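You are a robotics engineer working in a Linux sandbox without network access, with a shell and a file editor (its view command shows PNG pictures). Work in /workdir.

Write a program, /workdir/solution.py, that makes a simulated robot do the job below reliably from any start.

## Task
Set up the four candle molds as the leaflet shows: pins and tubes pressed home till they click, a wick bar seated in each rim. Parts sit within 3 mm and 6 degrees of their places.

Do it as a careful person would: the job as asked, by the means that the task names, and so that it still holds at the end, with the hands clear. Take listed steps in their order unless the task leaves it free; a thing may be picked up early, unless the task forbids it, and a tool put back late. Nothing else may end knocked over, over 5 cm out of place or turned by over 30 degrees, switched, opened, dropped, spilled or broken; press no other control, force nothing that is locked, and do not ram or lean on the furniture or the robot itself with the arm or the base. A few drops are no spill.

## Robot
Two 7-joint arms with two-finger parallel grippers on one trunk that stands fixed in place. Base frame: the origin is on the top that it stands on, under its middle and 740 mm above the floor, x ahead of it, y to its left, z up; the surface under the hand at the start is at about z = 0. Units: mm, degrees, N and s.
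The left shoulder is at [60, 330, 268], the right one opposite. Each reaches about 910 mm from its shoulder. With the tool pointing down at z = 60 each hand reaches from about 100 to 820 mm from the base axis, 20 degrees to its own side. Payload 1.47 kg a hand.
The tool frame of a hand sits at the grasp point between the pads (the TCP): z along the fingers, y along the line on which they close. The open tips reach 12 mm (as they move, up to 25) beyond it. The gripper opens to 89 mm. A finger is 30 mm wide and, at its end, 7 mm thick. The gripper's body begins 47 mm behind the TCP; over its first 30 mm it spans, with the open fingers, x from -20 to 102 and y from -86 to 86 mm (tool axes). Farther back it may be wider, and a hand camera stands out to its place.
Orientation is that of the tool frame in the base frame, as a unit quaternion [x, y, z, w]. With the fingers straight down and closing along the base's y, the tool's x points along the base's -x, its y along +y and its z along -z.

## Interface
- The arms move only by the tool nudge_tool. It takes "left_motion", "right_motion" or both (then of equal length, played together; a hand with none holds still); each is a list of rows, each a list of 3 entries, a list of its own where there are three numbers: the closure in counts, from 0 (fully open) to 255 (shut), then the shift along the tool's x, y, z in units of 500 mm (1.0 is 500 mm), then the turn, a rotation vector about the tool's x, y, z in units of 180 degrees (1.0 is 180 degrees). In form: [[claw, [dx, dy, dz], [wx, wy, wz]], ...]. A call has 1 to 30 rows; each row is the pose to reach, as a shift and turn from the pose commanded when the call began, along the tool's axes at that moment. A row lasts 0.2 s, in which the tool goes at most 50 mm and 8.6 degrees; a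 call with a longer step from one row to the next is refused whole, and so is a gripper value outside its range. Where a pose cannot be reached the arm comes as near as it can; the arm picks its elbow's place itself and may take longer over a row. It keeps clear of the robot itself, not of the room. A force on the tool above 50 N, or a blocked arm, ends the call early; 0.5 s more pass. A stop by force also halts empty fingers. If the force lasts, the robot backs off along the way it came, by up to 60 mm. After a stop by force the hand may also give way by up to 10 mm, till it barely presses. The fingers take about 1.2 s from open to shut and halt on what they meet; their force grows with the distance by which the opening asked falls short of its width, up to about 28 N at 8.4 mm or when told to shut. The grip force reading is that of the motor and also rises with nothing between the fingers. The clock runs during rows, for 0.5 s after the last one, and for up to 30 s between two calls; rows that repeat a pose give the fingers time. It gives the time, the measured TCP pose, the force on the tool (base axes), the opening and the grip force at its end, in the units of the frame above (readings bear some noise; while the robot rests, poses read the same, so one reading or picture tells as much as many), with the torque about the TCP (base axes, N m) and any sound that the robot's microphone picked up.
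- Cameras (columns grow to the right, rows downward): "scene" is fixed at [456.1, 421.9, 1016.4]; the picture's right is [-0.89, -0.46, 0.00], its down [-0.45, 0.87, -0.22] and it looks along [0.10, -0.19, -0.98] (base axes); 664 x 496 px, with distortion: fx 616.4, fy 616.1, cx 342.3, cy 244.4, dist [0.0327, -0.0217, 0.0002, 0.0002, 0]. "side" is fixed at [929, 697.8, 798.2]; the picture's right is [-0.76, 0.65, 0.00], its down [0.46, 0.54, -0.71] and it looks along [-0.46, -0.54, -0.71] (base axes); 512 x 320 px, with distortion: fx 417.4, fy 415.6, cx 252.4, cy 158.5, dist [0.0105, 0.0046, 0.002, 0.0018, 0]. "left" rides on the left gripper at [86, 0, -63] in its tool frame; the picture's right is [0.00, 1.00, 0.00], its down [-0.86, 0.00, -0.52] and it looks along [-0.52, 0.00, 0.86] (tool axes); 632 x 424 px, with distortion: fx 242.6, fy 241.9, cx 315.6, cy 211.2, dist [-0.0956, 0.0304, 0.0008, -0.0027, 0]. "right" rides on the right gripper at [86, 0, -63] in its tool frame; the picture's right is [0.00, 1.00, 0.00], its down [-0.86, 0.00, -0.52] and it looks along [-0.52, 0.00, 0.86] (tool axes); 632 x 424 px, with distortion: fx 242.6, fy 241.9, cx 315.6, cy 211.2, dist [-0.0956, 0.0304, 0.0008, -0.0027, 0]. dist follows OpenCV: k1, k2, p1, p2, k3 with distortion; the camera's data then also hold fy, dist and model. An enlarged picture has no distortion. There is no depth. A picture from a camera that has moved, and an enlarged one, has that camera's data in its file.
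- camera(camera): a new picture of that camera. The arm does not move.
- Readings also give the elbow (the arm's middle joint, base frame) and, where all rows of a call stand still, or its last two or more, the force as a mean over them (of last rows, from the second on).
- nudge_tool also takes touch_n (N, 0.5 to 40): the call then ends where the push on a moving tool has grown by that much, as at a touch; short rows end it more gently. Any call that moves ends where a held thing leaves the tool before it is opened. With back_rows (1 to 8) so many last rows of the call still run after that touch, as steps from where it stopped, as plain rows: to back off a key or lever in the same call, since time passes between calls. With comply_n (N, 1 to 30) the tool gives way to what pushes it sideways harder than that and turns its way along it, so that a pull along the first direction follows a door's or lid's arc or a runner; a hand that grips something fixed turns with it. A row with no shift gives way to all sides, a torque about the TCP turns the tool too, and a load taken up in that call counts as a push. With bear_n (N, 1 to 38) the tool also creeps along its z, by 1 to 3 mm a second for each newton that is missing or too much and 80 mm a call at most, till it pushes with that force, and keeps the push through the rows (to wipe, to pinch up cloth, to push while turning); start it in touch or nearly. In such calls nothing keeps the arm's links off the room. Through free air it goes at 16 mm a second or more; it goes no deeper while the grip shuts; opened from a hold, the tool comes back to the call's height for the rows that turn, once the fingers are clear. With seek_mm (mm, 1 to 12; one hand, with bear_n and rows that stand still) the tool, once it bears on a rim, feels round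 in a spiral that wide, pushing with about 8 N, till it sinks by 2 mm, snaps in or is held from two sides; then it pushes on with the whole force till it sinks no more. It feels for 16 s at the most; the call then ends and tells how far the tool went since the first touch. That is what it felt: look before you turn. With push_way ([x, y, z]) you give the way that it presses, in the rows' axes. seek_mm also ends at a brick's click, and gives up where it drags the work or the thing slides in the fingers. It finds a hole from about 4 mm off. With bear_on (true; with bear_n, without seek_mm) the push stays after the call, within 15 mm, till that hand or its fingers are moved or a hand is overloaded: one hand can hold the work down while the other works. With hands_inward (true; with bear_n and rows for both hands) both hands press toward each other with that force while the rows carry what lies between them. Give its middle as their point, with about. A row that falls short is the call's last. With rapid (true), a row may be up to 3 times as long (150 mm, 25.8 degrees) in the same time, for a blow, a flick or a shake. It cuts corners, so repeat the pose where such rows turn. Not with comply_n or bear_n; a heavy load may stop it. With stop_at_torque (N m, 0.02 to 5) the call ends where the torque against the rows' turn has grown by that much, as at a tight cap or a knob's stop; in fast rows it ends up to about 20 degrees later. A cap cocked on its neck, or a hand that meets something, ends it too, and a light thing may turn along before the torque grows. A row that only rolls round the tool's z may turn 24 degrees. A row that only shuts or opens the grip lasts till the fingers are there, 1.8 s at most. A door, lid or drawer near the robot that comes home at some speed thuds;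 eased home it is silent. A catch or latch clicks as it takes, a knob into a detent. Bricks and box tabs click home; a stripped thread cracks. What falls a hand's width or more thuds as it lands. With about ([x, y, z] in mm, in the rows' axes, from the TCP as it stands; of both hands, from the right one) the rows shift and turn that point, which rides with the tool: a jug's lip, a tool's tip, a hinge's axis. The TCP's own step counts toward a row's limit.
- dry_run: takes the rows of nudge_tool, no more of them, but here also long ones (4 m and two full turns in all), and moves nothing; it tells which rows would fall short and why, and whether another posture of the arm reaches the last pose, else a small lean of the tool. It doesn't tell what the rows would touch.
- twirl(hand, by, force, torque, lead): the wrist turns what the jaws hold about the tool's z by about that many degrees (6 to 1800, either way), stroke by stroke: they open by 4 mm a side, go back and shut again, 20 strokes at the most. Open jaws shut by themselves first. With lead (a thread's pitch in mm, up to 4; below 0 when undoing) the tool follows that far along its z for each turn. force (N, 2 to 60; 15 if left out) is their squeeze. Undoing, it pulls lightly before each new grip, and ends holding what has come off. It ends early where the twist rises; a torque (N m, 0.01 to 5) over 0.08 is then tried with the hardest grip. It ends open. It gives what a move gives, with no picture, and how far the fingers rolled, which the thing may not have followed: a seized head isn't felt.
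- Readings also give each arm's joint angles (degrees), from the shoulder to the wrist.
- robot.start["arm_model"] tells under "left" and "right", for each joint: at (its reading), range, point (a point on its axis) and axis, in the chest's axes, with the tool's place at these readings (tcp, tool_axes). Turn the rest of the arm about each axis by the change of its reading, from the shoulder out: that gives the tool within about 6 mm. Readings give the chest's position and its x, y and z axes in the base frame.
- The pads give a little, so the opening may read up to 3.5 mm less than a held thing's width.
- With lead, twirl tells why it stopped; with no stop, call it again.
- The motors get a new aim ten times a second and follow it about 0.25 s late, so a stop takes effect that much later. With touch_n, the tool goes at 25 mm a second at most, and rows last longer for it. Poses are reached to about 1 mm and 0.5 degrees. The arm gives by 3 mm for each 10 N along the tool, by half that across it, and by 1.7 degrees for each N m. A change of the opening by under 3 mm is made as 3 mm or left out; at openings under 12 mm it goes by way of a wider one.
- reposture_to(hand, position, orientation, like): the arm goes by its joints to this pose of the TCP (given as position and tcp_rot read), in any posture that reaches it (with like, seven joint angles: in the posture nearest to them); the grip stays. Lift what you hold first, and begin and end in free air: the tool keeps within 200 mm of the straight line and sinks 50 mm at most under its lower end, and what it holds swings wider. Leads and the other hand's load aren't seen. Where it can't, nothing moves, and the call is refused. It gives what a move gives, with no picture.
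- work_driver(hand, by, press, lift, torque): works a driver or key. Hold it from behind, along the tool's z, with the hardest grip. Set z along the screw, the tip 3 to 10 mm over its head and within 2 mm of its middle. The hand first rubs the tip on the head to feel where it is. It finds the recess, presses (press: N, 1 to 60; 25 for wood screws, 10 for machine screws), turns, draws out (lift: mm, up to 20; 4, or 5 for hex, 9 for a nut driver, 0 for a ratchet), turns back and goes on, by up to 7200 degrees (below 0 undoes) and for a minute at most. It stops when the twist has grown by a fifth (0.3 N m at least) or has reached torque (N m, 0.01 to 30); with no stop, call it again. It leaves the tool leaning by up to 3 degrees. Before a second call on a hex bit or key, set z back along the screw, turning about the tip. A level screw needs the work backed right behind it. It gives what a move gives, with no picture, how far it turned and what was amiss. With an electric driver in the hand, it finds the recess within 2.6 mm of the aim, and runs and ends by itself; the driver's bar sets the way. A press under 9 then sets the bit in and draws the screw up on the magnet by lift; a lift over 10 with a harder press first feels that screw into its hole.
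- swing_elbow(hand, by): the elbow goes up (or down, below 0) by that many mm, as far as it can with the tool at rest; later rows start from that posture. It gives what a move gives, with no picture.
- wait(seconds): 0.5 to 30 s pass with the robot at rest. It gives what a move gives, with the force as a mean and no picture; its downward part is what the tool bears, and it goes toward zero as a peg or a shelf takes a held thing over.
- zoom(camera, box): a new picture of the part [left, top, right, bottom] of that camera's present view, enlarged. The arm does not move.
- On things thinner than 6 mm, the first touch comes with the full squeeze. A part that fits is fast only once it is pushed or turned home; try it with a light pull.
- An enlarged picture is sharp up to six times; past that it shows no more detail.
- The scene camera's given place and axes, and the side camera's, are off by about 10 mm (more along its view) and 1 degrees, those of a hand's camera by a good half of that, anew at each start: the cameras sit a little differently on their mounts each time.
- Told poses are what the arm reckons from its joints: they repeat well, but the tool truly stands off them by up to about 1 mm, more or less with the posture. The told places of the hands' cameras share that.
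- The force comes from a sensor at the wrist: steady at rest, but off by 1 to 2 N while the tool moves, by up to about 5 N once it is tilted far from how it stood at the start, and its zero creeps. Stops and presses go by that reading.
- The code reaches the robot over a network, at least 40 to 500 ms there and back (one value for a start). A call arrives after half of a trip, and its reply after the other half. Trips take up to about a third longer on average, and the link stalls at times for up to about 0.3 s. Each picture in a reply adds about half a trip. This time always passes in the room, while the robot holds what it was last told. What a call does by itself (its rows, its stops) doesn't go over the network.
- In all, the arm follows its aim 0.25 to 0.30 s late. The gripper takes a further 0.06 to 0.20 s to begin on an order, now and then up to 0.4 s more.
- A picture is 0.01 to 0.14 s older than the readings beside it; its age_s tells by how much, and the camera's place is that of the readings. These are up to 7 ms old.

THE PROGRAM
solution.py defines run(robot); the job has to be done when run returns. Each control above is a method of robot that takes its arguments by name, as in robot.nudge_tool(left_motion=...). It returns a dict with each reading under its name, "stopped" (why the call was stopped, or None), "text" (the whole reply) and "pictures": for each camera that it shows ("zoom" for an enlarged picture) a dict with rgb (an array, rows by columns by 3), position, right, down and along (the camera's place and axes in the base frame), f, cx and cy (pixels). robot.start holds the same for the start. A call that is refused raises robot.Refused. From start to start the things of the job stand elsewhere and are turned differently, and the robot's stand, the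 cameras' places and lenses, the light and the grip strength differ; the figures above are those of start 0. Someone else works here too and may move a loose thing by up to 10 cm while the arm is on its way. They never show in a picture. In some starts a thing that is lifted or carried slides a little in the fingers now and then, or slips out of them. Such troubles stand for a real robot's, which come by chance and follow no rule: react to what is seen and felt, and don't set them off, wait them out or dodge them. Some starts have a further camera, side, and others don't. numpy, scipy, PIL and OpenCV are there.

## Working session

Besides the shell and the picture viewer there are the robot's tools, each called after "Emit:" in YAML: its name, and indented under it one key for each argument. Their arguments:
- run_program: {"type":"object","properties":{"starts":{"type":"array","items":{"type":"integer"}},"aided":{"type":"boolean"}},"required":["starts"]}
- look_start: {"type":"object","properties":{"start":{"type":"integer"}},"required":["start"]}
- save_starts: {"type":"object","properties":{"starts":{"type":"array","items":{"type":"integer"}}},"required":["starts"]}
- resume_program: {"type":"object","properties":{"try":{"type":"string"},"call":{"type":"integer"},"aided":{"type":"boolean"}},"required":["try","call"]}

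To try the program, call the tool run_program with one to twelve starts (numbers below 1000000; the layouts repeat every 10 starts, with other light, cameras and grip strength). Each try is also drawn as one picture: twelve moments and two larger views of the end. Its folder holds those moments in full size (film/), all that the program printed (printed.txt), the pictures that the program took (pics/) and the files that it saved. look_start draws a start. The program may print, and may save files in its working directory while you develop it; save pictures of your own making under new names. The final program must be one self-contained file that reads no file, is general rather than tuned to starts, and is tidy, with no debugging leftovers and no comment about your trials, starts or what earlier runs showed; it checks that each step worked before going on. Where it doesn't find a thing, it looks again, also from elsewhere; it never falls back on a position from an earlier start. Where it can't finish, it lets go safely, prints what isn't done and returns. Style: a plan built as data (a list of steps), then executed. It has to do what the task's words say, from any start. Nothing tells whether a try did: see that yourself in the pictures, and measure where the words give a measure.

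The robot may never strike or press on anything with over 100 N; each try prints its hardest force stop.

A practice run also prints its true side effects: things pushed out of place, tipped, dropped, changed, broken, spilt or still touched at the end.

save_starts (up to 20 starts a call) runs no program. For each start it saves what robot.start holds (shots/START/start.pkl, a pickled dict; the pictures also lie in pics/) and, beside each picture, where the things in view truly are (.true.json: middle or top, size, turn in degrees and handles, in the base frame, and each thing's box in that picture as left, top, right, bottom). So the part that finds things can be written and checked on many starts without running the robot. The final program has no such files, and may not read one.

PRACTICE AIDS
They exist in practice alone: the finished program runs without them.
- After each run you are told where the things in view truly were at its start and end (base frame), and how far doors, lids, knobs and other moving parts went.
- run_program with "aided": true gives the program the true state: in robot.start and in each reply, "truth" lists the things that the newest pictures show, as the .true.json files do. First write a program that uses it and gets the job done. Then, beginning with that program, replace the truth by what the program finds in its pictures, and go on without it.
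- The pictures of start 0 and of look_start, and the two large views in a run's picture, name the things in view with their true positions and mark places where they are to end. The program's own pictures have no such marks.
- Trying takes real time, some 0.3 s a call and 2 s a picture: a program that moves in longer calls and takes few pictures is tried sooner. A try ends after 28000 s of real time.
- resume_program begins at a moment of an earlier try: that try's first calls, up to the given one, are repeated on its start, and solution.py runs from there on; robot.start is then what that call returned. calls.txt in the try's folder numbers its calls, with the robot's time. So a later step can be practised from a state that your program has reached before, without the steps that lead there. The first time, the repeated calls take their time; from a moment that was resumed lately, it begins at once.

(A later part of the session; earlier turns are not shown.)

```bash
cd /workdir; cat dev/src/25_finding.py dev/src/30_arm.py
```

```text
# ---------------------------------------------------------------- finding things

def face_fit(views, colour, face, poses, spread):
    """The pose, starting from the given ones, at which a flat face has a colour and its surround lacks it."""
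    thin = face.half.argmin()
    grid = np.insert(np.array(list(itertools.product(np.linspace(-1, 1, 9), repeat=2))), thin, 0, axis=1)
    border = grid[np.abs(grid).max(1) == 1]
    inside = place(face.pose, np.vstack([grid * (face.half - 12), border * (face.half - 12)]))
    outside = place(face.pose, np.vstack([border * (face.half + 12), border * (face.half + 40)]))
    points = np.vstack([inside, outside])
    weights = np.r_[np.full(len(inside), 1 / len(inside)), np.full(len(outside), -0.6 / len(outside))]
    for narrowing in (1, 0.5, 0.25, 0.1):
        poses = np.concatenate([displaced(pose, RANDOM.normal(size=(40, 6)) * spread * narrowing) for pose in poses])
        placed, merit = place(poses, points), 0
        for view in views:
            pixels = view.project(placed)
            seen = view.sample(view.open, pixels)
            merit = merit + ((view.sample(view.colour(colour), pixels) - 0.5) * seen) @ weights
        poses = poses[np.argsort(-merit)[:8]]
    return poses[0], merit.max()


def find_layout(views):
    """The rough poses of the board, the rack and the leaflet, or None where the views do not show them."""
    guesses = Patch(views, shift(500), (600, 800)).oblongs("green", MAT_TOP, 12, 760, 300, 1)
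    if not guesses:
        return None
    board, merit = face_fit(views, "green", BOARD.solids[0], [raised(guesses[0], -MAT_TOP)] * 8, [40, 40, 0, 0, 0, 8])
    plate = box((0, 0, PLATE_TOP), (320, 90, 0))
    rack, _ = face_fit(views, "grey", plate, [board @ shift(y=side) for side in (50, -50) * 4], [20, 20, 0, 0, 0, 4])
    if (inverse(board) @ rack)[1, 3] > 0:
        board, rack = board @ turn("z", 180), rack @ turn("z", 180)
    guesses = [board @ shift(along, -310) for along in range(-250, 251, 25)]
    leaflet, _ = face_fit(views, "grey", LEAFLET.solids[0], guesses, [30, 30, 0, 0, 0, 13])
    return (board, rack, leaflet) if merit > 0.5 else None


def calibrate(views, shape, rack):
    """The correction of a hand camera's told pose, and the rack's pose, that reconcile all its views."""
    fitted = [(view, *fit(shape, rack, [view], [9, 9, 4, 0.7, 0.7, 2])) for view in views]
    fitted = [(view, pose) for view, pose, score in fitted if score > 0.3]
    if len(fitted) < 4:
        raise Setback("the rack is not seen clearly enough to gauge the camera")
    prior = np.array([6, 6, 6, 1, 1, 1, 30, 30, 0.05, 0.02, 0.02, 5])
    change = np.zeros(12)

    def apply(values):
        for view in views:
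            view.fix = displaced(np.eye(4), values[:6])
        return displaced(rack, values[6:])

    def errors(values):
        pose = apply(values)
        return np.concatenate([misfit(pose) for misfit in misfits] + [values / prior * 2])

    for reach in (2, 3, 2, 1.5):
        misfits = [outline.match(pose, reach) for view, pose in fitted for outline in outlines(shape, pose, [view])]
        change = least_squares(errors, change, loss="soft_l1", f_scale=0.4, x_scale=prior).x
        fitted = [(view, apply(change)) for view, _ in fitted]
    for view in views:
        del view.open
    return views[0].fix, apply(change)


def level_axes(thing):
    """Axes along a lying thing, across it and up; the base's own for a rod that stands."""
    along = thing.pose[:3, 0 if thing.shape is BAR else 2]
    if abs(along[2]) > 0.8:
        return np.eye(3)
    across = np.cross([0, 0, 1], along) / np.hypot(*along[:2])
    return np.c_[along, across, np.cross(along, across)]


def standing(thing):
    return thing.shape is not BAR and abs(thing.pose[2, 2]) > 0.8


def refit(thing, views, along, across, sink, tilt, others=(), tries=4):
    """Fits a resting thing that may be off by so many mm along, across and in height, and so many degrees in tilt."""
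    spin = 8.0 if thing.shape is not PIN else 3.0
    turns = (tilt, tilt, 0) if standing(thing) else (2 * tilt if thing.shape is BAR else 0, min(tilt, spin), spin)
    return fit(thing.shape, thing.pose, views, [along, across, sink, *turns], others, level_axes(thing), tries)


def likeness(thing, views, others):
    """How well the views show a thing: mostly by its edges, and by its colour where that is its own."""
    drawn = outlines(thing.shape, thing.pose, views, others)
    edges = float(agreement(drawn, thing.pose))
    if drawn and thing.shape is PIN:
        head = place(thing.pose, np.outer([50, 52, 54, 56], (0, 0, 1)))
        red = max(each.view.sample(each.view.colour("red"), each.view.project(head)).mean() for each in drawn)
        return edges + min(red, 0.5) / 2 - 0.17
    if standing(thing) or not drawn:
        return edges
    colour = "yellow" if thing.shape is BAR else "grey"
    return 0.7 * edges + 0.3 * np.mean([outline.contrast(thing.pose, colour) for outline in drawn])


def tip_slip(view, pin):
    """How far a held pin's tip lies off its expected place, along the tool's x and y: where its stripe ends."""
    axes, along = view.tool[:3, :3], np.arange(-15.5, 16)
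    line = place(pin, np.outer(along - PIN.length / 2 - 2.5, (0, 0, 1)))
    slips = np.array(list(itertools.product(np.arange(-26, 20, 0.5), np.arange(-4, 4, 0.25))))
    middle, left, right = (np.log(25 + view.sample(view.rgb, view.project(
        ((slips + (0, aside)) @ axes[:, :2].T)[:, None] + line))) for aside in (0, 3, -3))
    contrast = np.maximum(np.minimum(left, right) - middle, middle - np.maximum(left, right)).max(-1)
    merit = np.clip(contrast / 0.25, 0, 1) @ np.where(along > 0, 1, -1.5) / 16
    log('tip merit', merit.max().round(2))
    if merit.max() < 0.4:
        raise Setback("the tip of the pin is not in sight")
    merit -= np.abs(slips[:, 0]) / 200
    return slips[(merit > merit.max() - 0.08) & (np.abs(slips[:, 0] - slips[merit.argmax(), 0]) < 3)].mean(0)


def peaks(image, size, least, count):
    """The flat indices of the highest local maxima."""
    found = np.flatnonzero((image == ndimage.maximum_filter(image, size)) & (image > least))
    return found[np.argsort(-image.ravel()[found])][:count]


class Patch:
    """A level rectangle to search in some views. others are the known solids, table the top that is seen under it."""

    def __init__(self, views, pose, half, others=(), table=None):
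        self.views, self.pose, self.half, self.table = views, pose, half, table
        self.others = [solid.grown(4) if solid.half[0] < 3 else solid for solid in others]

    def grid(self, height, cell):
        x, y = np.meshgrid(*(np.arange(-size, size + 1, cell) for size in self.half))
        return place(raised(self.pose, height), np.dstack([x, y, 0 * x]))

    def painted(self, colour, points):
        """For each point, how much of a colour the views show there, and whether any of them shows it.

        Steep views count most: shiny things mirror their surroundings in slanting ones.
        """
        total, count = np.zeros((2, *points.shape[:-1]), "f4")
        for view in self.views:
            shown = view.shows(points, self.others)
            if self.table:
                shown &= self.table.distance(view.eye + (points - view.eye) / (1 - points[..., 2:] / view.eye[2])) < 1
            sight = view.eye - points[shown]
            weight = (sight[:, 2] / norm(sight, axis=1)) ** 4
            total[shown] += weight * view.sample(view.colour(colour), view.project(points[shown]))
            count[shown] += weight
        return np.stack([total / (count + 1e-6), np.sign(count)], -1)

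    def oblongs(self, colour, height, cell, length, width, count):
        """The poses, x along the length, of the best oblongs of a colour."""
        points = self.grid(height, cell)
        painted = self.painted(colour, points)
        reach = round((np.hypot(length, width) / 2 + 3 + width / 5) / cell)
        x, y = np.meshgrid(*[np.arange(-reach, reach + 1) * cell] * 2)
        angles, responses = np.arange(0, 180, 12), []
        for angle in np.radians(angles):
            beyond = np.maximum(np.abs(x * np.cos(angle) + y * np.sin(angle)) - length / 2,
                                np.abs(y * np.cos(angle) - x * np.sin(angle)) - width / 2)
            inside, rim = (cv2.filter2D(painted, -1, zone / zone.sum(), borderType=cv2.BORDER_CONSTANT)
                           for zone in (beyond < 0, (beyond > 2) & (beyond < 3 + width / 5)))
            responses.append(inside[..., 0] / (0.4 + 0.6 * inside[..., 1]) - 0.8 * rim[..., 0] / (rim[..., 1] + 0.01))
        best, which = np.max(responses, 0), np.argmax(responses, 0).ravel()
        return [frame(points.reshape(-1, 3)[i], self.pose[:3, :3]) @ turn("z", angles[which[i]])
                for i in peaks(best, round(width * 0.8 / cell), 0.2, count)]

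    def rims(self, shape, count):
        """The poses of standing tubes whose rims the views seem to show."""
        middles = self.grid(MAT_TOP + shape.length, 2.5)
        angle = np.radians(np.arange(0, 360, 20))
        ring, way = np.c_[np.cos(angle), np.sin(angle), 0 * angle], np.c_[-np.sin(angle), np.cos(angle), 0 * angle]
        total, seen = np.zeros((2, *middles.shape[:-1]))
        for view in self.views:
            shown = view.shows(middles, self.others)
            points = middles[shown][:, None] + ring * 21.5
            pixels = view.project(points)
            blur = max(1.5, round(view.scale(self.pose[:3, 3])))
            total[shown] += view.edginess(pixels, view.project(points + way) - pixels, blur).mean(1)
            seen += shown
        free = gap(self.grid(30, 2.5)[..., None, :], 17, self.others) > 0
        return [shift(*middles.reshape(-1, 3)[i] - (0, 0, shape.length / 2))
                for i in peaks(free * total / np.maximum(seen, 1), 15, 0.2, count)]

    def afloat(self, shape, poses):
        """How far lying things are from resting on the table or on low solids with both of their halves."""
        balls = load_balls(shape, np.eye(4), 21)
        centres, radius = place(poses, balls[:, :3]), {PIN: 2, BAR: 7}.get(shape, TUBE_RADIUS)
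        supports = [solid for solid in self.others if solid.top < 160]
        gaps = np.minimum(gap(centres[..., None, :], radius, supports), centres[..., 2] - radius)
        return np.maximum(np.maximum(gaps[..., :11].min(-1), gaps[..., 10:].min(-1)), -gaps.min(-1))

    def rods(self, count):
        """The poses of fallen pins: from small red spots, the ways in which the views show a resting brass rod."""
        ways = (turn("z", np.arange(0, 360, 1.5))[:, None] @ turn("y", np.arange(55, 126, 2.5))).reshape(-1, 4, 4)
        found = []
        for height in range(2, 60, 8):
            points = self.grid(height, 2)
            red = self.painted("red", points)[..., 0]
            spots = ndimage.gaussian_filter(red, 1) - 3 * ndimage.gaussian_filter(red, 5)
            for head in points.reshape(-1, 3)[peaks(spots, 9, 0.05, 6)]:
                poses = frame(head) @ ways @ shift(z=4.5 - PIN.length / 2)
                shaft, merit = place(poses, np.outer(np.linspace(-55, 45, 21), (0, 0, 1))), 0
                for view in self.views:
                    pixels = view.project(shaft)
                    edges = view.edginess(pixels, pixels[:, -1:] - pixels[:, :1], 1.5)
                    merit = merit + (edges * view.sample(view.colour("wood"), pixels)).mean(1)
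                best = np.argsort(-merit)[:200]
                merit = merit[best] - np.maximum(self.afloat(PIN, poses[best]) - 4, 0) / 20
                found.append((merit.max(), poses[best[merit.argmax()]]))
        return [pose for _, pose in sorted(found, key=lambda entry: -entry[0])[:count]]

    def guesses(self, shape, count, heights):
        if shape is PIN:
            return self.rods(count)
        if shape is BAR:
            spots = [spot for height in heights for spot in self.oblongs("yellow", height + 8, 2, 56, BAR_WIDTH, count)]
            return [spot @ shift(z=-2) @ turn("x", roll) for spot in spots for roll in (0, 90, -90, 180)]
        spots = [spot for height in heights for spot in self.oblongs("grey", height + 24, 3, shape.length, 46, count)]
        return [spot @ shift(z=-2) @ turn("y", 90) for spot in spots] + self.rims(shape, min(count, 4))

    def fitted(self, thing):
        """Fits a guess to the nearest views and returns its likeness."""
        near = sorted(self.views, key=lambda view: -view.scale(thing.middle))
        near = [outline.view for outline in outlines(thing.shape, thing.pose, near, self.others)][:4]
        if standing(thing):
            plays = [(2.5, 2.5, 0.5, 1.5) if thing.shape is PIN else (4, 4, 1.5, 0.5)]
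        else:
            plays = [(10, 5, 3, 6) if thing.shape in TUBES else (3, 3, 3, 6), (2, 2, 1.5, 3)]
        for play in plays:
            thing.pose, score = refit(thing, near, *play, self.others, 3)
            if score < 0.2:
                return 0.0
        afloat = 0 if standing(thing) else self.afloat(thing.shape, thing.pose)
        return likeness(thing, near, self.others) - max(afloat - (3 if thing.shape is PIN else 6), 0) / 30

    def witnesses(self, thing, known):
        """How many views show a thing, but for those in which it is in line with one of the known solids."""
        eyes = [outline.view.eye for outline in outlines(thing.shape, thing.pose, self.views, self.others)]
        return sum(not any(solid.hides(2 * thing.middle - eye, eye) for solid in known) for eye in eyes)

    def detect(self, shapes, count, hints=(), heights=(MAT_TOP,)):
        """Things of those shapes that rest at about those heights or as hinted, with their likeness, best first."""
        things = [*hints, *(Thing(shape, pose) for shape in shapes for pose in self.guesses(shape, count, heights))]
        kept, taken = [], [solid for solid in self.others if solid.half[0] > 7]
        for thing, score in sorted([(thing, self.fitted(thing)) for thing in things], key=lambda item: -item[1]):
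            core, room = thing.middle, 12 * (thing.shape in TUBES)
            if room and not standing(thing):
                core, room = core + np.outer((-20, 0, 20), thing.pose[:3, 2]), 18
            if score > 0.25 and all(solid.distance(core).min() > room for solid in taken):
                kept.append((thing, score))
                taken += [solid.grown(5 * (thing.shape not in TUBES)) for solid in thing.solids]
        return kept


def table_top(views, board):
    """The table as far as it reaches in front of the board: to where its wood gives way to the floor."""
    patch = Patch(views, board @ shift(y=260), (380, 100))
    painted = patch.painted("wood", patch.grid(0, 4)).sum(1)
    wood = painted[:, 0] / (painted[:, 1] + 1)
    drop = wood[:-4] - wood[4:]
    edge = 166 + 4 * (drop.argmax() if drop.max() > 0.2 else len(drop))
    return box((0, edge - 1000, 0), (4000, 2000, 20)).at(board)


# ---------------------------------------------------------------- the arm's model

LOWEST = np.array([-175.0, -116, -175, -3, -175, -95, -175])
HIGHEST = np.array([175.0, 118, 175, 181, 175, 178, 175])
EASY_POSTURE = np.array([0.0, 0, 0, 90, 0, 70, 0])
LINK_OFFSETS = np.array([[0, 0, 0], [0, 0, 0], [52.5, 0, 293], [-77.5, 0, 342.5],
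                         [0, 0, 0], [-76, 0, 97], [0, 0, 149.8]])
# Balls that cover the left arm's links: joint, x, y, z, radius. The right arm is its mirror image.
UPPER_ARM = [(0, 0, 0, -205, 60), (0, 0, 0, -135, 58), (0, 0, 0, -65, 60), (0, 0, 5, 0, 58),
             (1, 0, -45, 0, 56), (1, 0, -84, 0, 52), (1, 0, -86, 60, 46), (1, 0, -75, 115, 46),
             (1, 0, 0, 55, 60), (1, 0, 0, 100, 60), (1, 0, 0, 145, 60),
             (2, 0, 0, 195, 58), (2, 25, -5, 245, 54), (2, 52.5, -10, 293, 54)]
FOREARM = [(3, 0, 30, 0, 48), (3, 0, 68, 0, 46), (3, -35, 68, 45, 44), (3, -65, 62, 90, 44), (3, -38, 0, 52, 48),
           (3, -77.5, 5, 105, 48), (4, 0, 0, -170, 46), (4, 0, 15, -115, 46)]
WRIST = [(4, 0, 0, -60, 44), (4, 0, 58, -55, 34), (4, 0, 55, 0, 42),
         (5, 0, -5, 0, 44), (5, -40, 0, 0, 44), (5, -76, 0, -20, 46), (5, -76, 0, 30, 44), (5, -76, 0, 85, 46)]
LINK_BALLS = np.array(UPPER_ARM + FOREARM + WRIST)
FINGER_BALLS = 12


def fingertip(opening):
    """How far the tips reach beyond the TCP."""
    return float(np.interp(opening, [0, 25, 46, 60, 75, 89], [24.3, 24.5, 23, 20.5, 17, 12]))


def hand_balls(opening, closed=None):
    """Balls that cover the gripper, in the tool frame, pads first; with the tips as long as they get in closing."""
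    tip, half = fingertip(closed or opening), opening / 2
    pads = [ball for x, y in itertools.product((1, -1), (1, -1)) for ball in (
        (11 * x, y * (half + 4.5), tip - 4.5, 4.7), (8 * x, y * (half + 8), tip - 17, 8.5),
        (8 * x, y * (half + 8), tip - 33, 8.5))]
    body = [ball for y in (1, -1) for ball in (
        (0, y * (half + 14), tip - 52, 16), (0, y * (half / 2 + 47), tip - 80, 19),
        (0, y * 22, -82, 34), (0, y * 22, -120, 36))]
    return np.array(pads + body + [(-45, 0, -98, 24), (96, 0, -85, 27), (55, 0, -112, 15)])


def hand_solids(opening):
    """What of the gripper gets into its own camera's view, in the tool frame."""
    tip, half = fingertip(opening), opening / 2
    fingers = [solid for y in (1, -1) for solid in (
        box((0, y * (half + 5), tip - 21), (32, 10, 44)), box((0, y * (half + 10), tip - 30), (30, 16, 46)),
        box((0, y * (half + 22), tip - 62), (32, 34, 48)), box((0, y * (half / 2 + 45), tip - 80), (34, 56, 44)))]
    return fingers + [box((0, 0, -100), (60, 120, 108))]


def load_balls(shape, grip, count=5):
    """Balls that cover a held part, in the tool frame."""
    half = shape.solids[0].half
    axis, radius = (0, 10.0) if shape is BAR else (2, half[0] + 2)
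    along = np.linspace(-1, 1, count)[:, None] * (half[axis] - 0.4 * radius) * np.eye(3)[axis]
    return np.c_[place(grip, along), np.full(count, radius)]


def gap(balls, radii, obstacles):
    """The least distance between each set of balls and the obstacles, counted up to 60 mm."""
    least = np.full(balls.shape[:-1], 60.0)
    radii = np.broadcast_to(radii, least.shape)
    bottom = balls[..., 2] - radii
    for solid in obstacles:
        low = bottom < solid.top + 30
        least[low] = np.minimum(least[low], solid.distance(balls[low]) - radii[low])
    return least.min(-1)


class Arm:
    """The kinematics of one arm. Postures are arrays of seven joint readings."""

    def __init__(self, side):
        self.outward = 1 if side == "left" else -1
        self.shoulder = np.array([60.0, 330.0 * self.outward, 268.0])
        self.signs = np.array([-1.0, 1, -1, 1, -1, 1, -1]) if side == "left" else np.ones(7)

    def frames(self, postures):
        """The frames of the seven joints, then the tool's."""
        angles, pose, frames = np.asarray(postures) * self.signs, frame(self.shoulder), []
        for joint, offset in enumerate(LINK_OFFSETS):
            frames.append(pose @ turn("zy"[joint % 2], angles[..., joint]))
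            pose = frames[-1] @ frame(offset)
        return np.stack(frames + [pose @ turn("z", 180)], -3)

    def tool(self, postures):
        return self.frames(postures)[..., 7, :, :]

    def postures(self, pose):
        """The postures that put the tool at a pose, for each few degrees of the last joint."""
        last = np.arange(-171.0, 172, 3) * self.signs[6]
        wrist = pose @ turn("z", 180) @ frame(-LINK_OFFSETS[6]) @ turn("z", -last) @ frame(-LINK_OFFSETS[5])
        reach = wrist[:, :3, 3] - self.shoulder
        upper, lower = LINK_OFFSETS[2], LINK_OFFSETS[3]
        bend = ((reach ** 2).sum(1) - upper @ upper - lower @ lower) / (2 * norm(upper) * norm(lower))
        near = np.abs(bend) <= 1
        last, wrist, reach = last[near], wrist[near, :3, :3], reach[near]
        fourth = np.degrees(np.arccos(bend[near]) + np.arctan2(*upper[::2]) - np.arctan2(*lower[::2]))
        span = upper + turn("y", fourth)[:, :3, :3] @ lower
        slant = np.degrees(np.arctan2(span[:, 0], span[:, 2]))
        reach = reach / norm(reach, axis=1, keepdims=True)
        hinge = (wrist[:, :, 1] * reach).sum(1)
        across = wrist[:, :, 1] - hinge[:, None] * reach
        size = norm(across, axis=1) + 1e-9
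        across, swing = across / size[:, None], -hinge / (np.tan(np.radians(fourth - slant)) * size)
        found = []
        for elbow, shoulder in itertools.product((1, -1), (1, -1)):
            sideways = elbow * np.sqrt(np.clip(1 - swing ** 2, 0, 1))
            x = swing[:, None] * across + sideways[:, None] * np.cross(reach, across)
            third = np.stack([x, np.cross(reach, x), reach], -1) @ turn("y", -slant)[:, :3, :3]
            rest = (third @ turn("y", fourth)[:, :3, :3]).swapaxes(1, 2) @ wrist
            angles = np.degrees([
                np.arctan2(shoulder * third[:, 1, 2], shoulder * third[:, 0, 2]),
                shoulder * np.arccos(np.clip(third[:, 2, 2], -1, 1)),
                np.arctan2(shoulder * third[:, 2, 1], -shoulder * third[:, 2, 0]), np.radians(fourth),
                np.arctan2(-rest[:, 0, 1], rest[:, 1, 1]), np.arctan2(-rest[:, 2, 0], rest[:, 2, 2]),
                np.radians(last)]).T * self.signs
            found.append(angles[np.abs(swing) <= 1])
        found = np.vstack(found)
        return found[self.slack(found) > 0]

    @staticmethod
    def slack(postures):
        """How far the postures stay from the joints' limits, and from an elbow folded shut."""
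        return np.minimum(np.minimum(postures - LOWEST, HIGHEST - postures).min(-1) - 4, 168 - postures[..., 3])

    def follow(self, postures, pose, steps=4):
        """The postures that a straight move of the tool to a pose ends in, and which of them get there."""
        for left in [*range(steps, 0, -1), 1, 1]:
            frames = self.frames(postures)
            tool, axes = frames[:, 7], np.stack([frames[:, j, :3, 2 - j % 2] for j in range(7)], 1)
            axes = axes * self.signs[:, None]
            jacobian = np.concatenate([np.cross(axes, tool[:, None, :3, 3] - frames[:, :7, :3, 3]), axes * 200], 2)
            spin = Rotation.from_matrix(pose[..., :3, :3] @ tool[:, :3, :3].swapaxes(1, 2)).as_rotvec()
            error = np.c_[pose[..., :3, 3] - tool[:, :3, 3], spin * 200]
            effort = np.linalg.solve(jacobian.swapaxes(1, 2) @ jacobian + np.eye(6), error[..., None] / left)
            postures = postures + np.degrees(jacobian @ effort)[..., 0]
        return postures, (norm(error, axis=1) < 1) & (self.slack(postures) > 0)

    def balls(self, postures, tool_balls):
        frames = self.frames(postures)
        links = frames[..., LINK_BALLS[:, 0].astype(int), :3, :]
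        offsets = LINK_BALLS[:, 1:4] * (1, self.outward, 1)
        centres = np.einsum("...ij,...j->...i", links[..., :3], offsets) + links[..., 3]
        return (np.concatenate([centres, place(frames[..., 7, :, :], tool_balls[:, :3])], -2),
                np.r_[LINK_BALLS[:, 4], tool_balls[:, 3]])

    def clearance(self, postures, tool_balls, obstacles):
        """The room to spare, after a margin that is widest for the forearm and none for the pads."""
        balls, radii = self.balls(postures, tool_balls)
        elbow, wrist, tool, body = np.cumsum([len(UPPER_ARM), len(FOREARM), len(WRIST), FINGER_BALLS])
        margins = np.repeat([1, 10, 0, 4], np.diff([0, elbow, tool, body, len(radii)]))
        room = gap(balls[..., 4:, :], (radii + margins)[4:], obstacles)
        for inner, outer in ((slice(0, elbow), slice(wrist + 1, None)), (slice(elbow, wrist - 1), slice(body, None))):
            apart = norm(balls[..., inner, None, :] - balls[..., None, outer, :], axis=-1)
            room = np.minimum(room, (apart - radii[inner, None] - radii[outer] - 12).min((-1, -2)))
        return room

    def swing(self, posture, obstacles):
        """The range through which the first joint can turn before the shoulder's housing meets something."""
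        angles = np.arange(-180.0, 181, 3)
        balls, radii = self.balls(np.outer(np.r_[posture[0], angles], np.eye(7)[0]), np.zeros((0, 4)))
        room = gap(balls[:, 4:6], radii[4:6] + 20, obstacles)
        blocked = angles[room[1:] < min(room[0] - 3, 0)]
        return blocked[blocked < posture[0]].max(initial=-180), blocked[blocked > posture[0]].min(initial=180)

    def route(self, start, end, tool_balls, obstacles):
        """Postures that lead from start to end with straight, free lines between them."""
        ends = np.array([start, end])
        allowed = self.clearance(ends, tool_balls, obstacles) - 3

        def stretch(origin, target):
            """The postures along a line for as long as it is free, and whether that is all of it."""
            postures = np.linspace(origin, target, int(np.abs(target - origin).max() / 2) + 2)
            away = np.abs(postures[:, None] - ends).max(2)
            least = np.minimum((allowed + 0.15 * away).min(1), 10)
            blocked = self.clearance(postures, tool_balls, obstacles) < least
            return (postures[:blocked.argmax()], False) if blocked.any() else (postures, True)

        def grow(tree, target):
            path = tree[norm([path[-1] - target for path in tree], axis=1).argmin()]
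            postures, arrived = stretch(path[-1], target)
            tree += [path + [posture] for posture in postures[:0:-8][::-1]]
            return tree[-1], arrived

        if stretch(start, end)[1]:
            return [end]
        trees = [[start]], [[end]]
        for attempt in range(700):
            which = attempt % 2
            if attempt < 8:
                target = self.follow(ends[[which]], raised(self.tool(ends[which]), 30 + 25 * attempt), 8)[0][0]
            else:
                target = start + RANDOM.random() * (end - start) + RANDOM.normal(size=7) * min(10 + attempt / 2, 70)
            near, _ = grow(trees[which], np.clip(target, LOWEST + 5, HIGHEST - (5, 5, 5, 14, 5, 5, 5)))
            far, joined = grow(trees[1 - which], near[-1])
            if joined:
                break
        else:
            raise Setback("no free way for the arm")
        path = (near + far[-2::-1])[::1 - 2 * which]
        for _ in range(4):
            dense = np.vstack([np.linspace(a, b, 5)[:-1] for a, b in zip(path, path[1:])] + [end])[::-1]
            path, index = [dense[0]], 0
            while index < len(dense) - 1:
                index = next((later for later in range(len(dense) - 1, index + 1, -1)
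                              if stretch(dense[index], dense[later])[1]), index + 1)
                path.append(dense[index])
            end = path[-1]
        return path[1:]
```

```bash
cd /workdir; cat dev/src/40_hand.py dev/src/45_grasps.py
```

```text
# ---------------------------------------------------------------- moving and sensing

class Link:
    """The robot, with its latest readings and a count of the clicks that it has heard."""

    def __init__(self, robot):
        self.robot, self.readings, self.clicks = robot, robot.start, 0

    def call(self, control, **arguments):
        reply = getattr(self.robot, control)(**arguments)
        if "left_position" in reply:
            self.readings = reply
        heard = [line for line in reply["text"].splitlines() if line.startswith("heard")]
        self.clicks += any("snap" in line or "click" in line for line in heard)
        return reply


class Hand:
    """One arm with its gripper and camera. load is the held part and grip its pose in the tool frame."""

    def __init__(self, link, side):
        self.link, self.side, self.arm = link, side, Arm(side)
        self.claw, self.load, self.grip, self.grasp = 0, None, None, None
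        picture = link.robot.start["pictures"][side]
        self.first_view = View(picture)
        self.mount = inverse(self.pose) @ self.first_view.told
        self.fix, self.calibrated = np.eye(4), False

    def reading(self, name):
        return np.array(self.link.readings[f"{self.side}_{name}"], float)

    @property
    def pose(self):
        return frame(self.reading("position"), Rotation.from_quat(self.reading("tcp_rot")).as_matrix())

    @property
    def posture(self):
        return self.reading("joint angles")

    @property
    def opening(self):
        return float(self.reading("gripper_width"))

    def tool_balls(self):
        balls = hand_balls(self.opening)
        return np.vstack([balls, load_balls(self.load.shape, self.grip)]) if self.load else balls

    def body(self):
        """The whole arm as cubes, for the other arm to avoid and for cameras to ignore."""
        centres, radii = self.arm.balls(self.posture, self.tool_balls()[FINGER_BALLS:])
        return [box(centre, [1.8 * radius] * 3) for centre, radius in zip(centres, radii)]

    def checked(self, reply):
        """Raises if the held part is gone or the hand ran into something; tells whether the call was stopped."""
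        if self.load:
            self.load.pose = self.pose @ self.grip
            if self.opening < {PIN: 2.5, BAR: 8}.get(self.load.shape, 40):
                self.load.lost, self.load = True, None
                raise Setback("the part slipped out of the fingers")
        return bool(reply["stopped"])

    def nudge(self, change, step=20.0, rest=1, **options):
        """Shifts and turns the tool by a change given in base axes; tells whether it was stopped."""
        axes = self.pose[:3, :3]
        offset, spin = change[:3] @ axes, change[3:] @ axes
        count = int(np.clip(np.ceil(max(norm(offset) / step, norm(spin) / 6)), 1, 30 - rest))
        rows = [[self.claw, (offset * share / 500).tolist(), (spin * share / 180).tolist()]
                for share in np.minimum(np.arange(1, count + rest + 1) / count, 1)]
        try:
            return self.checked(self.link.call("nudge_tool", **{f"{self.side}_motion": rows}, **options))
        except self.link.robot.Refused as refusal:
            raise Setback(f"a move was refused: {refusal}") from None

    def move(self, pose, step=20.0):
        """A straight move through free air."""
        for attempt in range(3):
            stopped = self.nudge(difference(self.pose, pose), step)
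            if stopped and norm(self.reading("wrist_force")) > 15:
                break
            if not stopped and (attempt or norm(difference(self.pose, pose)[:3]) < 4):
                return
        raise Setback("the hand met something on its way")

    def settle(self, pose, within=0.3):
        """Takes out what the joints' friction leaves of the way to a pose."""
        for _ in range(4):
            error = difference(self.pose, pose)
            if norm(error[:2]) < within and abs(error[2]) < 1 and norm(error[3:]) < 0.3:
                return
            self.nudge(error, rest=2)

    def feel(self, pose, force=5.0, step=5.0):
        """A straight move that ends at a touch; tells whether it touched."""
        return self.nudge(difference(self.pose, pose), step, touch_n=force)

    def bear(self, force):
        """Pushes along the fingers with a force, giving way sideways so that nothing is shoved aside."""
        self.nudge(np.zeros(6), rest=4, bear_n=force, comply_n=1)

    def set_opening(self, width):
        self.claw = round(np.interp(width, [0, 6, 18.9, 32.8, 44, 57.1, 72.1, 88.7],
                                    [255, 240, 200, 160, 128, 90, 50, 0]))
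        for _ in range(2):
            if abs(self.opening - width) < 1.5 or not self.nudge(np.zeros(6), rest=0):
                return

    def release(self, width):
        part, self.load = self.load, None
        self.set_opening(width)
        return part

    def travel(self, end, obstacles):
        """Goes to a posture by the joints, in legs short enough for the arm to take them straight."""
        for corner in self.arm.route(self.posture, end, self.tool_balls(), obstacles):
            start = self.posture
            count = int(np.abs(corner - start).max() / 45) + 1
            for posture in np.linspace(start, corner, count + 1)[1:]:
                self.leg(posture)

    def leg(self, posture):
        pose, way = self.arm.tool(posture), np.abs(posture - self.posture).max()
        if way < 0.5:
            return
        try:
            reply = self.link.call("reposture_to", hand=self.side, position=pose[:3, 3].tolist(), like=posture.tolist(),
                                   orientation=Rotation.from_matrix(pose[:3, :3]).as_quat().tolist())
        except self.link.robot.Refused:
            if way < 12:
                return self.move(pose)
            self.leg((self.posture + posture) / 2)
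            if np.abs(posture - self.posture).max() > 0.8 * way:
                raise Setback("the arm does not take the planned way") from None
            return self.leg(posture)
        if self.checked(reply) and norm(difference(self.pose, pose)[:3]) > 5:
            raise Setback("the arm met something on its way")

    def look(self, around=None, margin=12.0):
        """A picture from rest; given points, an enlarged one of the part that holds them."""
        self.checked(self.link.call("wait", seconds=0.5))
        if around is None:
            picture = self.link.call("camera", camera=self.side)["pictures"][self.side]
        else:
            picture = self.link.call("zoom", camera=self.side, box=self.window(around, margin))["pictures"]["zoom"]
        view = View(picture, self.fix, [solid.at(self.pose) for solid in hand_solids(self.opening)])
        view.tool, view.told = self.pose, self.pose @ self.mount
        return view

    def window(self, points, margin):
        lens = self.first_view
        pixels = lens.project(place(lens.told @ inverse(self.pose @ self.mount @ self.fix), points))
        low, high = pixels.min(0) - margin, pixels.max(0) + margin
        half = np.clip(((high - low) / lens.size).max(), 0.2, 1) * lens.size / 2
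        middle = np.clip((low + high) / 2, half, lens.size - half)
        return np.r_[np.ceil(middle - half), np.floor(middle + half)].astype(int).tolist()

    def gauge_load(self, view):
        """Corrects the grip by where a view shows the held part, which may have slid between the pads."""
        shape, expected = self.load.shape, view.tool @ self.grip
        if shape is PIN:
            x, y = tip_slip(view, expected)
            log('tip', round(x, 1), round(y, 1))
            self.grip = shift(y=y) @ turn("y", np.degrees(x / 107)) @ self.grip
            return
        pose, score = max((fit(shape, expected, [view], [4 * wide, 1, 3 * wide, 0.7, 4 * wide, 0.7],
                               axes=view.tool[:3, :3]) for wide in (1, 2.5)), key=lambda result: result[1])
        log('in hand', (difference(expected, pose).reshape(2, 3) @ view.tool[:3, :3]).ravel(), round(score, 2))
        if score > 0.35:
            self.grip = inverse(view.tool) @ pose


# ---------------------------------------------------------------- ways to take hold

# grip is the part's pose in the tool frame once the fingers are shut, widths the range that they then read.
# attitude is how the part can be put down again; with a direct grasp it can go straight into a mold.
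Grasp = namedtuple("Grasp", "cost pose balls opening widths grip attitude direct")


def hang(shape, grip, attitude, balls):
    """How far the part, and how far the hand, reach below the part's middle in an attitude."""
    part = -min(solid.at(attitude).bottom for solid in shape.solids)
    return part, (balls[:, 3] - place(attitude @ inverse(grip), balls[:, :3])[:, 2]).max()


def top_grasps(part):
    """Grasps on a standing pin or tube."""
    rod = part.pose @ turn("x", 180 * (part.pose[2, 2] < 0))
    top = part.shape.length / 2
    if part.shape is PIN:
        ways = [(0, 24, (2.5, 6), shift(z=top - 8))]
    else:
        ways = [(cost, opening, (43, 49), shift(z=top + 11.5)) for cost, opening in ((0, 68), (1, 56))]
        ways += [(2 + abs(tilt) / 30, 68, (43, 49), shift(z=top - 14) @ turn("y", tilt) @ shift(z=13))
                 for tilt in (25, -25, 45, 60)]
    for cost, opening, widths, way in ways:
        balls = hand_balls(opening, widths[1])
        for yaw in range(0, 360, 15):
            yield Grasp(cost, rod @ turn("z", yaw) @ way @ DOWNWARD, balls, opening, widths,
                        inverse(way @ DOWNWARD), turn("y", -55 * (part.shape is PIN)), cost < 2)


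def slanted_holds(shape):
    """Holds on a tube that lies along x: cost, place along it, tool pose there, grip, and whether it can stand."""
    half = shape.length / 2
    for (tilt, flip), offset, roll in itertools.product(
            [(52, 0), (44, 0), (60, 0), (66, 0), (36, 180), (28, 180), (20, 180), (20, 0), (0, 0)],
            (0, half - 24, half - 12, half - 4, 24 - half), (0, 15, -15)):
        way = turn("x", roll) @ turn("y", tilt) @ DOWNWARD @ turn("z", flip) @ shift(z=-13)
        grip = inverse(shift(offset) @ way) @ turn("y", 90)
        below, hand_below = hang(shape, grip, UPRIGHT, hand_balls(70, 46))
        stands = tilt + flip > 25 and hand_below < below - 5
        yield abs(tilt - 52) / 16 + abs(offset) / 20 + abs(roll) / 12 + 4 * (not stands), offset, way, grip, stands


def tube_grasps(part):
    """Grasps on a lying tube: across it to stand it up, and by the ends of a short one to fetch it from afar."""
    level = frame(part.middle, level_axes(part))
    for (cost, offset, way, grip, stands), end, (skew, opening) in itertools.product(
            slanted_holds(part.shape), (0, 180),
            [(0, 70), (0, 58), (12, 78), (-12, 78), (24, 88), (-24, 88), (36, 88), (-36, 88)]):
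        cost, attitude = cost + skew ** 2 / 160 + (opening < 60), UPRIGHT if stands else turn("y", 90)
        if end and part.overturned:
            cost, grip, attitude = cost + 8 * stands, grip @ DOWNWARD, turn("y", 270)
        yield Grasp(cost, level @ turn("z", end) @ shift(offset) @ turn("z", skew) @ way, hand_balls(opening, 46),
                    opening, (43, 49), grip, attitude, False)
    if part.shape is SHORT:
        for end, skew, tilt, back, opening in itertools.product(
                (90, 270), (0, 7, -7), range(-44, 69, 4), (10, 18, 26, 33), (86, 76)):
            way = turn("y", tilt) @ DOWNWARD @ shift(z=-back)
            yield Grasp(4 + abs(skew) / 7 + abs(tilt - 30) / 40 + (back - 10) / 7 + (opening < 80) / 2,
                        level @ turn("z", end + skew) @ way, hand_balls(opening, 60), opening, (56, 64),
                        inverse(level @ turn("z", end) @ way) @ part.pose, frame(axes=part.pose[:3, :3]), False)


def laying_grasps(part):
    """Grasps on a tube that stands on the wrong end: slanted ones to lay it down, else ones to move it."""
    balls = hand_balls(70, 46)
    for cost, _, _, grip, stands in slanted_holds(part.shape):
        for yaw in range(0, 360 * stands, 20):
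            yield Grasp(cost, part.pose @ DOWNWARD @ turn("z", yaw) @ inverse(grip), balls, 70, (43, 49),
                        grip @ DOWNWARD, turn("y", 270), False)
    for grasp in top_grasps(part):
        yield upside_down(grasp)._replace(cost=grasp.cost + 6)


def upside_down(grasp):
    return grasp._replace(grip=grasp.grip @ DOWNWARD, attitude=grasp.attitude @ DOWNWARD, direct=False)


def pin_grasps(part):
    """Grasps across a fallen pin, with the camera on the side of its head."""
    level = frame(part.middle, level_axes(part))
    for offset, beyond, opening in itertools.product((32, 15, 45, 0, -15), (8, 4, 0, -1.5), (18, 11)):
        pose = level @ shift(offset, 0, fingertip(opening) - beyond) @ turn("x", 180)
        yield Grasp(abs(offset - 32) / 20 - beyond / 10 + (opening < 15) / 2, pose, hand_balls(opening), opening,
                    (2.5, 6), inverse(pose) @ part.pose, frame(axes=part.pose[:3, :3]), True)


def side_grasps(part):
    """Grasps across a bar that lies plug down. Those that are rolled against it make it follow the pads."""
    for flip, tilt, roll, along, height, opening in itertools.product(
            (0, 180), (0, 15, -15, 30, -30), (0, 18, -18), (0, 16, -16), (0, 2.5), (34, 25)):
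        way = turn("z", flip) @ shift(along) @ turn("y", tilt) @ shift(z=24.3 + height + abs(tilt) / 6) @ DOWNWARD
        direct = not (tilt or roll or along)
        cost = (0 if direct else 2) + abs(tilt) / 20 + abs(roll) / 6 + abs(along) / 20 + height / 2 + (opening < 30)
        yield Grasp(cost, part.pose @ turn("x", roll) @ way, hand_balls(opening), opening, (16, 20), inverse(way),
                    UPRIGHT, direct)


def bar_grasps(part):
    """Grasps on a bar: across it, and by the ends to turn it plug down or to get it out of a tight place."""
    level = frame(part.middle, level_axes(part))
    _, across, up = part.pose[:3, 2] @ level[:3, :3]
    roll = np.degrees(np.arctan2(-across, up))
    if abs(roll) < 40:
        yield from side_grasps(part)
    swing = np.clip(roll, -80, 80)
    attitude, height = turn("x", roll - swing), part.middle[2] - min(solid.bottom for solid in part.solids)
    for flip, slant, aside, spare, opening in itertools.product(
            (0, 180), (0, 10, -10, 22, -22, 35, -35), (0, 8, -8, 12, -12), (2.5, 5, 8), (74, 65)):
        tilt = np.radians(swing * 0.44 + slant)
        depth = (height - spare - 15 * abs(np.sin(tilt)) + aside * np.sin(tilt)) / np.cos(tilt)
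        pose = (level @ turn("x", np.degrees(tilt)) @ shift(0, aside, fingertip(56) - depth)
                @ turn("z", 90 + flip) @ DOWNWARD)
        grip, balls = inverse(pose) @ part.pose, hand_balls(opening, 56)
        below, hand_below = hang(BAR, grip, attitude, balls)
        if depth > -4.5 and hand_below < below + 7:
            yield Grasp(3 + abs(slant) / 12 + abs(aside) / 10 + spare / 5 + (opening < 70), pose, balls, opening,
                        (53, 59), grip, attitude, False)


def grasps(part):
    if standing(part):
        return list(laying_grasps(part) if part.overturned and part.pose[2, 2] < 0 else top_grasps(part))
    return list({PIN: pin_grasps, BAR: bar_grasps}.get(part.shape, tube_grasps)(part))
```

```bash
cd /workdir; cat dev/src/50_bench.py
```

```text
# ---------------------------------------------------------------- the bench

SURROUNDINGS = [box((0, 0, -500), (6000, 6000, 1000)), cylinder(70, 0, 1200), box((-540, 0, 100), (1000, 3000, 200))]
LIKELY = 0.46


class Bench:
    """What the robot knows of the things on the table, and how it gets about among them."""

    def __init__(self, robot):
        self.link = Link(robot)
        self.hands = [Hand(self.link, side) for side in ("left", "right")]
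        self.board = self.rack = self.leaflet = self.table = self.main = self.latest = None
        self.parts = [Thing(shape, np.eye(4), lost=True) for shape in (PIN,) * 4 + TUBES * 2 + (BAR,) * 4]
        self.charted, self.unseen, self.misses = False, [box((900, 0, 140), (1300, 2400, 280))], []

    def other(self, hand):
        return self.hands[hand is self.hands[0]]

    def lost(self, *shapes):
        return [part for part in self.parts if part.lost and (part.shape in shapes or not shapes)]

    def inside(self, slot, *shapes):
        return next((part for part in self.parts if part.slot == slot and part.shape in shapes), None)

    def seat(self, shape, slot):
        """Where a part of a shape belongs in a mold."""
        height = self.inside(slot, *TUBES).shape.length + 3 if shape is BAR else shape.length / 2
        return self.rack.pose @ shift(SLOTS[slot], 0, PLATE_TOP + height)

    def molds(self):
        """The room that the finished molds take."""
        return [solid.at(self.rack.pose) for u, tube in zip(SLOTS, (SHORT, TALL, TALL, SHORT))
                for solid in (cylinder(28, 0, PLATE_TOP + tube.length + 10, u), cylinder(4, 0, PIN_TOP, u))]

    def solids(self, *ignored):
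        """The solids of the furniture of the job and of all parts but the ignored and the held."""
        if not self.board:
            return []
        ignored += tuple(hand.load for hand in self.hands)
        things = [self.board, self.rack] + [part for part in self.parts if part not in ignored and not part.lost]
        return [solid for thing in things for solid in thing.solids] + self.leaflet.solids

    def obstacles(self, hand, *ignored, spare=6):
        """What a hand has to keep clear of; spare is the room that is left around the leaflet."""
        solids = self.solids(*ignored)
        if solids:
            solids[-1] = solids[-1].grown(spare if self.charted else 20)
        if solids and (self.lost() or not self.charted):
            solids.append(box((0, 0, 70), (860, 400, 140)).at(self.board.pose))
        near = [cube for cube in self.other(hand).body() if norm(cube.pose[:3, 3] - hand.arm.shoulder) < 1000]
        return SURROUNDINGS + self.unseen + solids + near

    def reaches(self, hand, options, obstacles, hover=0.0, enough=6):
        """Yields, best first, the options (cost, tool pose, tool balls, ...) that the hand can come down to from
        hover above them, each with the posture up there."""
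        arm, now, found = hand.arm, hand.posture, []
        low, high = arm.swing(now, obstacles)
        for option in sorted(options, key=lambda option: option[0]):
            cost, pose, balls = option[:3]
            while len(found) >= enough or found and cost > found[0][0]:
                yield found.pop(0)[1:]
            postures = arm.postures(pose)
            postures = postures[(low < postures[:, 0]) & (postures[:, 0] < high)]
            if not len(postures) or gap(place(pose, balls[:, :3]), balls[:, 3], obstacles) < 1:
                continue
            effort = (norm((postures - now) * (1, 1, 1, 1, 0.8, 0.8, 0.5), axis=1) / 100
                      + norm((postures - EASY_POSTURE) * (0.6, 0.3, 0.6, 0, 0.6, 0.3, 0.2), axis=1) / 100
                      + np.maximum(20 - arm.slack(postures), 0) / 15)
            order = np.argsort(effort)
            order = np.r_[order[:24], order[24::4]]
            postures, effort = postures[order], effort[order]
            room = arm.clearance(postures, balls, obstacles)
            postures, effort, room = postures[room > 1], effort[room > 1], room[room > 1]
            if hover and len(postures):
                for height in (hover / 2, hover):
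                    postures, reached = arm.follow(postures, raised(pose, height), 2)
                    above = np.where(reached, arm.clearance(postures, balls, obstacles), -1)
                    room = np.minimum(room, above)
                effort = effort + np.maximum(20 - above, 0) / 20
            if (room > 1).any():
                total = np.where(room > 1, cost + effort + np.maximum(8 - room, 0) / 8, np.inf)
                found = sorted(found + [(total.min(), option, postures[total.argmin()])], key=lambda entry: entry[0])
        yield from (entry[1:] for entry in found)

    def reach(self, *arguments, **options):
        return next(self.reaches(*arguments, **options), None)

    def go(self, hand, posture):
        """Brings a hand to a posture, after the other hand has made way."""
        self.park(self.other(hand))
        hand.travel(posture, self.obstacles(hand))

    def park(self, hand):
        posture = np.array([65 * hand.arm.outward, -35, 0, 125, 0, 90, 0]) * hand.arm.signs
        if np.abs(hand.posture - posture).max() > 10:
            hand.travel(posture, self.obstacles(hand))

    def view_from(self, hand, point, distance, wanted):
        """Points a hand's camera at a point. wanted(tilt, bearing) is the cost of looking from that side."""
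        balls, options = hand.tool_balls() if hand.load else hand_balls(88), []
        for tilt, bearing, farther in itertools.product((-25, -10, 5, 20, 35), range(0, 360, 15), (0, 50, 110)):
            camera = frame(point) @ turn("z", bearing + 90) @ turn("x", 180 + tilt) @ shift(z=-distance - farther)
            if not any(solid.hides(point[None], camera[:3, 3], 10)[0] for solid in self.leaflet.solids):
                pose = camera @ turn("x", -8) @ inverse(hand.mount)
                options.append((wanted(tilt, bearing) + farther / 70, pose, balls, tilt, bearing))
        self.park(self.other(hand))
        choice = self.reach(hand, options, [solid.grown(12) for solid in self.obstacles(hand)], enough=12)
        if not choice:
            raise Setback("no place to look from")
        self.go(hand, choice[1])
        if not hand.load:
            hand.set_opening(88)
        return choice[0][3:]

    def find_layout(self):
        """The rough layout from the first pictures, or from new ones with the arms out of the way."""
        pictures = self.link.robot.start["pictures"]
        for attempt in range(2 if self.board else 0, 3):
            if attempt:
                for hand in self.hands:
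                    self.park(hand) if attempt > 1 else hand.move(raised(hand.pose, 120))
                pictures = {name: self.link.call("camera", camera=name)["pictures"][name] for name in pictures}
            views = []
            for name, picture in pictures.items():
                blockers = [solid for hand in self.hands for solid in (
                    [solid.at(hand.pose) for solid in hand_solids(hand.opening)] if name == hand.side else hand.body())]
                views.append(View(picture, blockers=blockers))
            layout = find_layout(views)
            if layout:
                self.board, self.rack, self.leaflet = map(Thing, (BOARD, RACK, LEAFLET), layout)
                self.main = self.main or min(self.hands, key=lambda hand: norm(hand.arm.shoulder - self.rack.middle))
                self.unseen = []
                return
        raise Setback("the work board is not in sight")

    def overview(self):
        """Pictures of the whole board from high up, and a slanting one of the pins in their block."""
        views = []
        for u, v, distance, tilt in ((260, 20, 380, 0), (0, 20, 380, 0), (-260, 20, 380, 0), (-275, -84, 280, 35)):
            views += self.views_of(self.main, (self.board.pose @ shift(u, v))[:3, 3], distance, [tilt])
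        return views

    def views_of(self, hand, point, distance, tilts):
        """Pictures of a point, at about those tilts and each from another side."""
        views, sides = [], []
        for tilt_wanted in tilts:
            def wanted(tilt, bearing):
                apart = min([abs((bearing - side + 180) % 360 - 180) for side in sides] + [75])
                return abs(tilt - tilt_wanted) / 15 - apart / 15

            sides.append(self.view_from(hand, point, distance, wanted)[1])
            views.append(hand.look())
        return views

    def gauge_camera(self, hand, views=()):
        """Looks at the rack from several sides to learn where it is and how the camera truly sits on the hand."""
        views = [*views, *self.views_of(hand, self.rack.middle + (0, 0, BASE_TOP), 200, (5, 35, -25, 35, 5, -25))]
        seated = [part for part in self.parts if part.slot is not None]
        built = Shape("rack", RACK.spacing, *RACK.solids, *(
            solid.at(inverse(self.rack.pose) @ self.seat(part.shape, part.slot))
            for part in seated for solid in part.shape.solids))
        hand.fix, self.rack.pose = calibrate(views, built, self.rack.pose)
        hand.calibrated = True
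        for part in seated:
            part.pose = self.seat(part.shape, part.slot)
        return views

    def survey(self):
        """Finds the board, the rack, the leaflet and the parts."""
        self.charted = False
        self.find_layout()
        views = self.gauge_camera(self.main, self.overview())
        board, rack, leaflet = self.board, self.rack, self.leaflet
        board.pose, _ = fit(BOARD, rack.pose @ shift(y=50), views, [6, 6, 0, 0, 0, 1.5], rack.solids + leaflet.solids)
        rough, _ = face_fit(views, "grey", LEAFLET.solids[0], [leaflet.pose] * 8, [15, 15, 0, 0, 0, 3])
        leaflet.pose, _ = fit(LEAFLET, rough, views, [5, 5, 0, 0, 0, 1])
        self.table, self.charted = self.table or table_top(views, board.pose), True
        for part in self.parts:
            if part.slot is None and all(part is not hand.load for hand in self.hands):
                part.pose, part.lost = board.pose, True
        self.claim(views, board.pose, (480, 240), False)
        log(show(board), show(rack), show(leaflet), self.main.side, 'fix', difference(np.eye(4), self.main.fix).round(2).tolist())

    def berths(self, family):
        """The holes and molds in which parts of a family may rest without being seated."""
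        if PIN in family:
            poses = [self.board.pose @ shift(u, v, MAT_TOP + PIN.length / 2) for u, v in PIN_HOLES]
            poses += [self.seat(PIN, slot) @ shift(z=-52) @ way @ shift(z=53) for slot in range(4)
                      if not self.inside(slot, PIN) for way in (UPRIGHT, *turn("z", range(0, 360, 60)) @ turn("y", 6))]
            known = [part.middle for part in self.parts if part.shape is PIN and not part.lost]
            return [Thing(PIN, pose) for pose in poses if all(norm(pose[:3, 3] - middle) > 15 for middle in known)]
        below = TUBES if BAR in family else (PIN,)
        slots = [slot for slot in range(4) if self.inside(slot, *below) and not self.inside(slot, *family)]
        ways = [turn("z", yaw) for yaw in range(0, 180, 20)] if BAR in family else [shift(z=1), shift(z=12)]
        return [Thing(shape, self.seat(shape, slot) @ way) for shape in family for slot in slots for way in ways]

    def claim(self, views, area, half, fallen):
        """Takes what the views show in a rectangle for the parts that are lost, which may have fallen on others."""
        for family in ((PIN,), TUBES, (BAR,)):
            lost = self.lost(*family)
            if lost:
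                patch = Patch(views, area, half, self.solids(), self.table)
                found = patch.detect(family if fallen or PIN not in family else (), 16 if family is TUBES else 7,
                                     self.berths(family), (MAT_TOP, PLATE_TOP + 4)[:1 + fallen])
                known = [solid.grown(2) for part in self.parts if part.shape in family and not part.lost
                         for solid in part.solids]
                found = [(thing, score * min(patch.witnesses(thing, known) / 2, 1)) for thing, score in found]
                for part, (thing, score) in zip(lost, sorted(found, key=lambda item: -item[1])):
                    log('claim', show(thing), round(score, 2))
                    part.follow(thing)
                    part.lost = score < LIKELY

    def recheck(self, views, spot):
        """Gives up the loose parts near a spot that the views no longer show in their places."""
        for part in self.parts:
            if part.slot is None and not part.lost and part.shape is not PIN and norm(part.middle[:2] - spot) < 190:
                twin, others = copy(part), self.solids(part)
                if len(outlines(part.shape, part.pose, views, others)) > 1:
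                    score = Patch(views, shift(*spot), (0, 0), others).fitted(twin)
                    log('recheck', show(twin), round(score, 2), twin.middle - part.middle)
                    part.lost = score < LIKELY or norm(twin.middle - part.middle) > 8

    def search(self):
        """Looks for the lost parts: where they were last or seem to be, then all over the table."""
        sweep = [(self.board.pose @ shift(u, v))[:3, 3] for v in (70, -130) for u in (0, 200, -200, 380, -380)]
        visited = []
        while self.lost():
            spots = [spot[:2] for spot in [part.middle for part in self.lost()] * (len(visited) < 12) + sweep
                     if all(norm(spot[:2] - other) > 60 for other in visited)]
            if not spots:
                raise Setback(f"a {self.lost()[0].shape.name} is nowhere to be seen")
            visited.append(spots[0])
            with suppress(Setback):
                views = self.views_of(self.main, np.r_[spots[0], MAT_TOP], 280, (10, 30))
                self.recheck(views, spots[0])
                self.claim(views, shift(*spots[0]), (190, 190), True)

    def locate(self, hand, part):
        """Takes a close look at a part from where the hand is."""
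        patch = Patch([hand.look(part.corners, 25)], shift(*part.middle[:2]), (70, 70), self.solids(part), self.table)
        family = {PIN: (), BAR: (BAR,)}.get(part.shape, TUBES)
        for thing, score in patch.detect(family, 2, [Thing(part.shape, part.pose)]):
            log('locate', show(thing), round(score, 2), 'moved', thing.middle - part.middle)
            if score > LIKELY and norm(thing.middle - part.middle) < 45:
                return part.follow(thing)
        part.lost = True
        raise Setback(f"the {part.shape.name} is not where it was")
```

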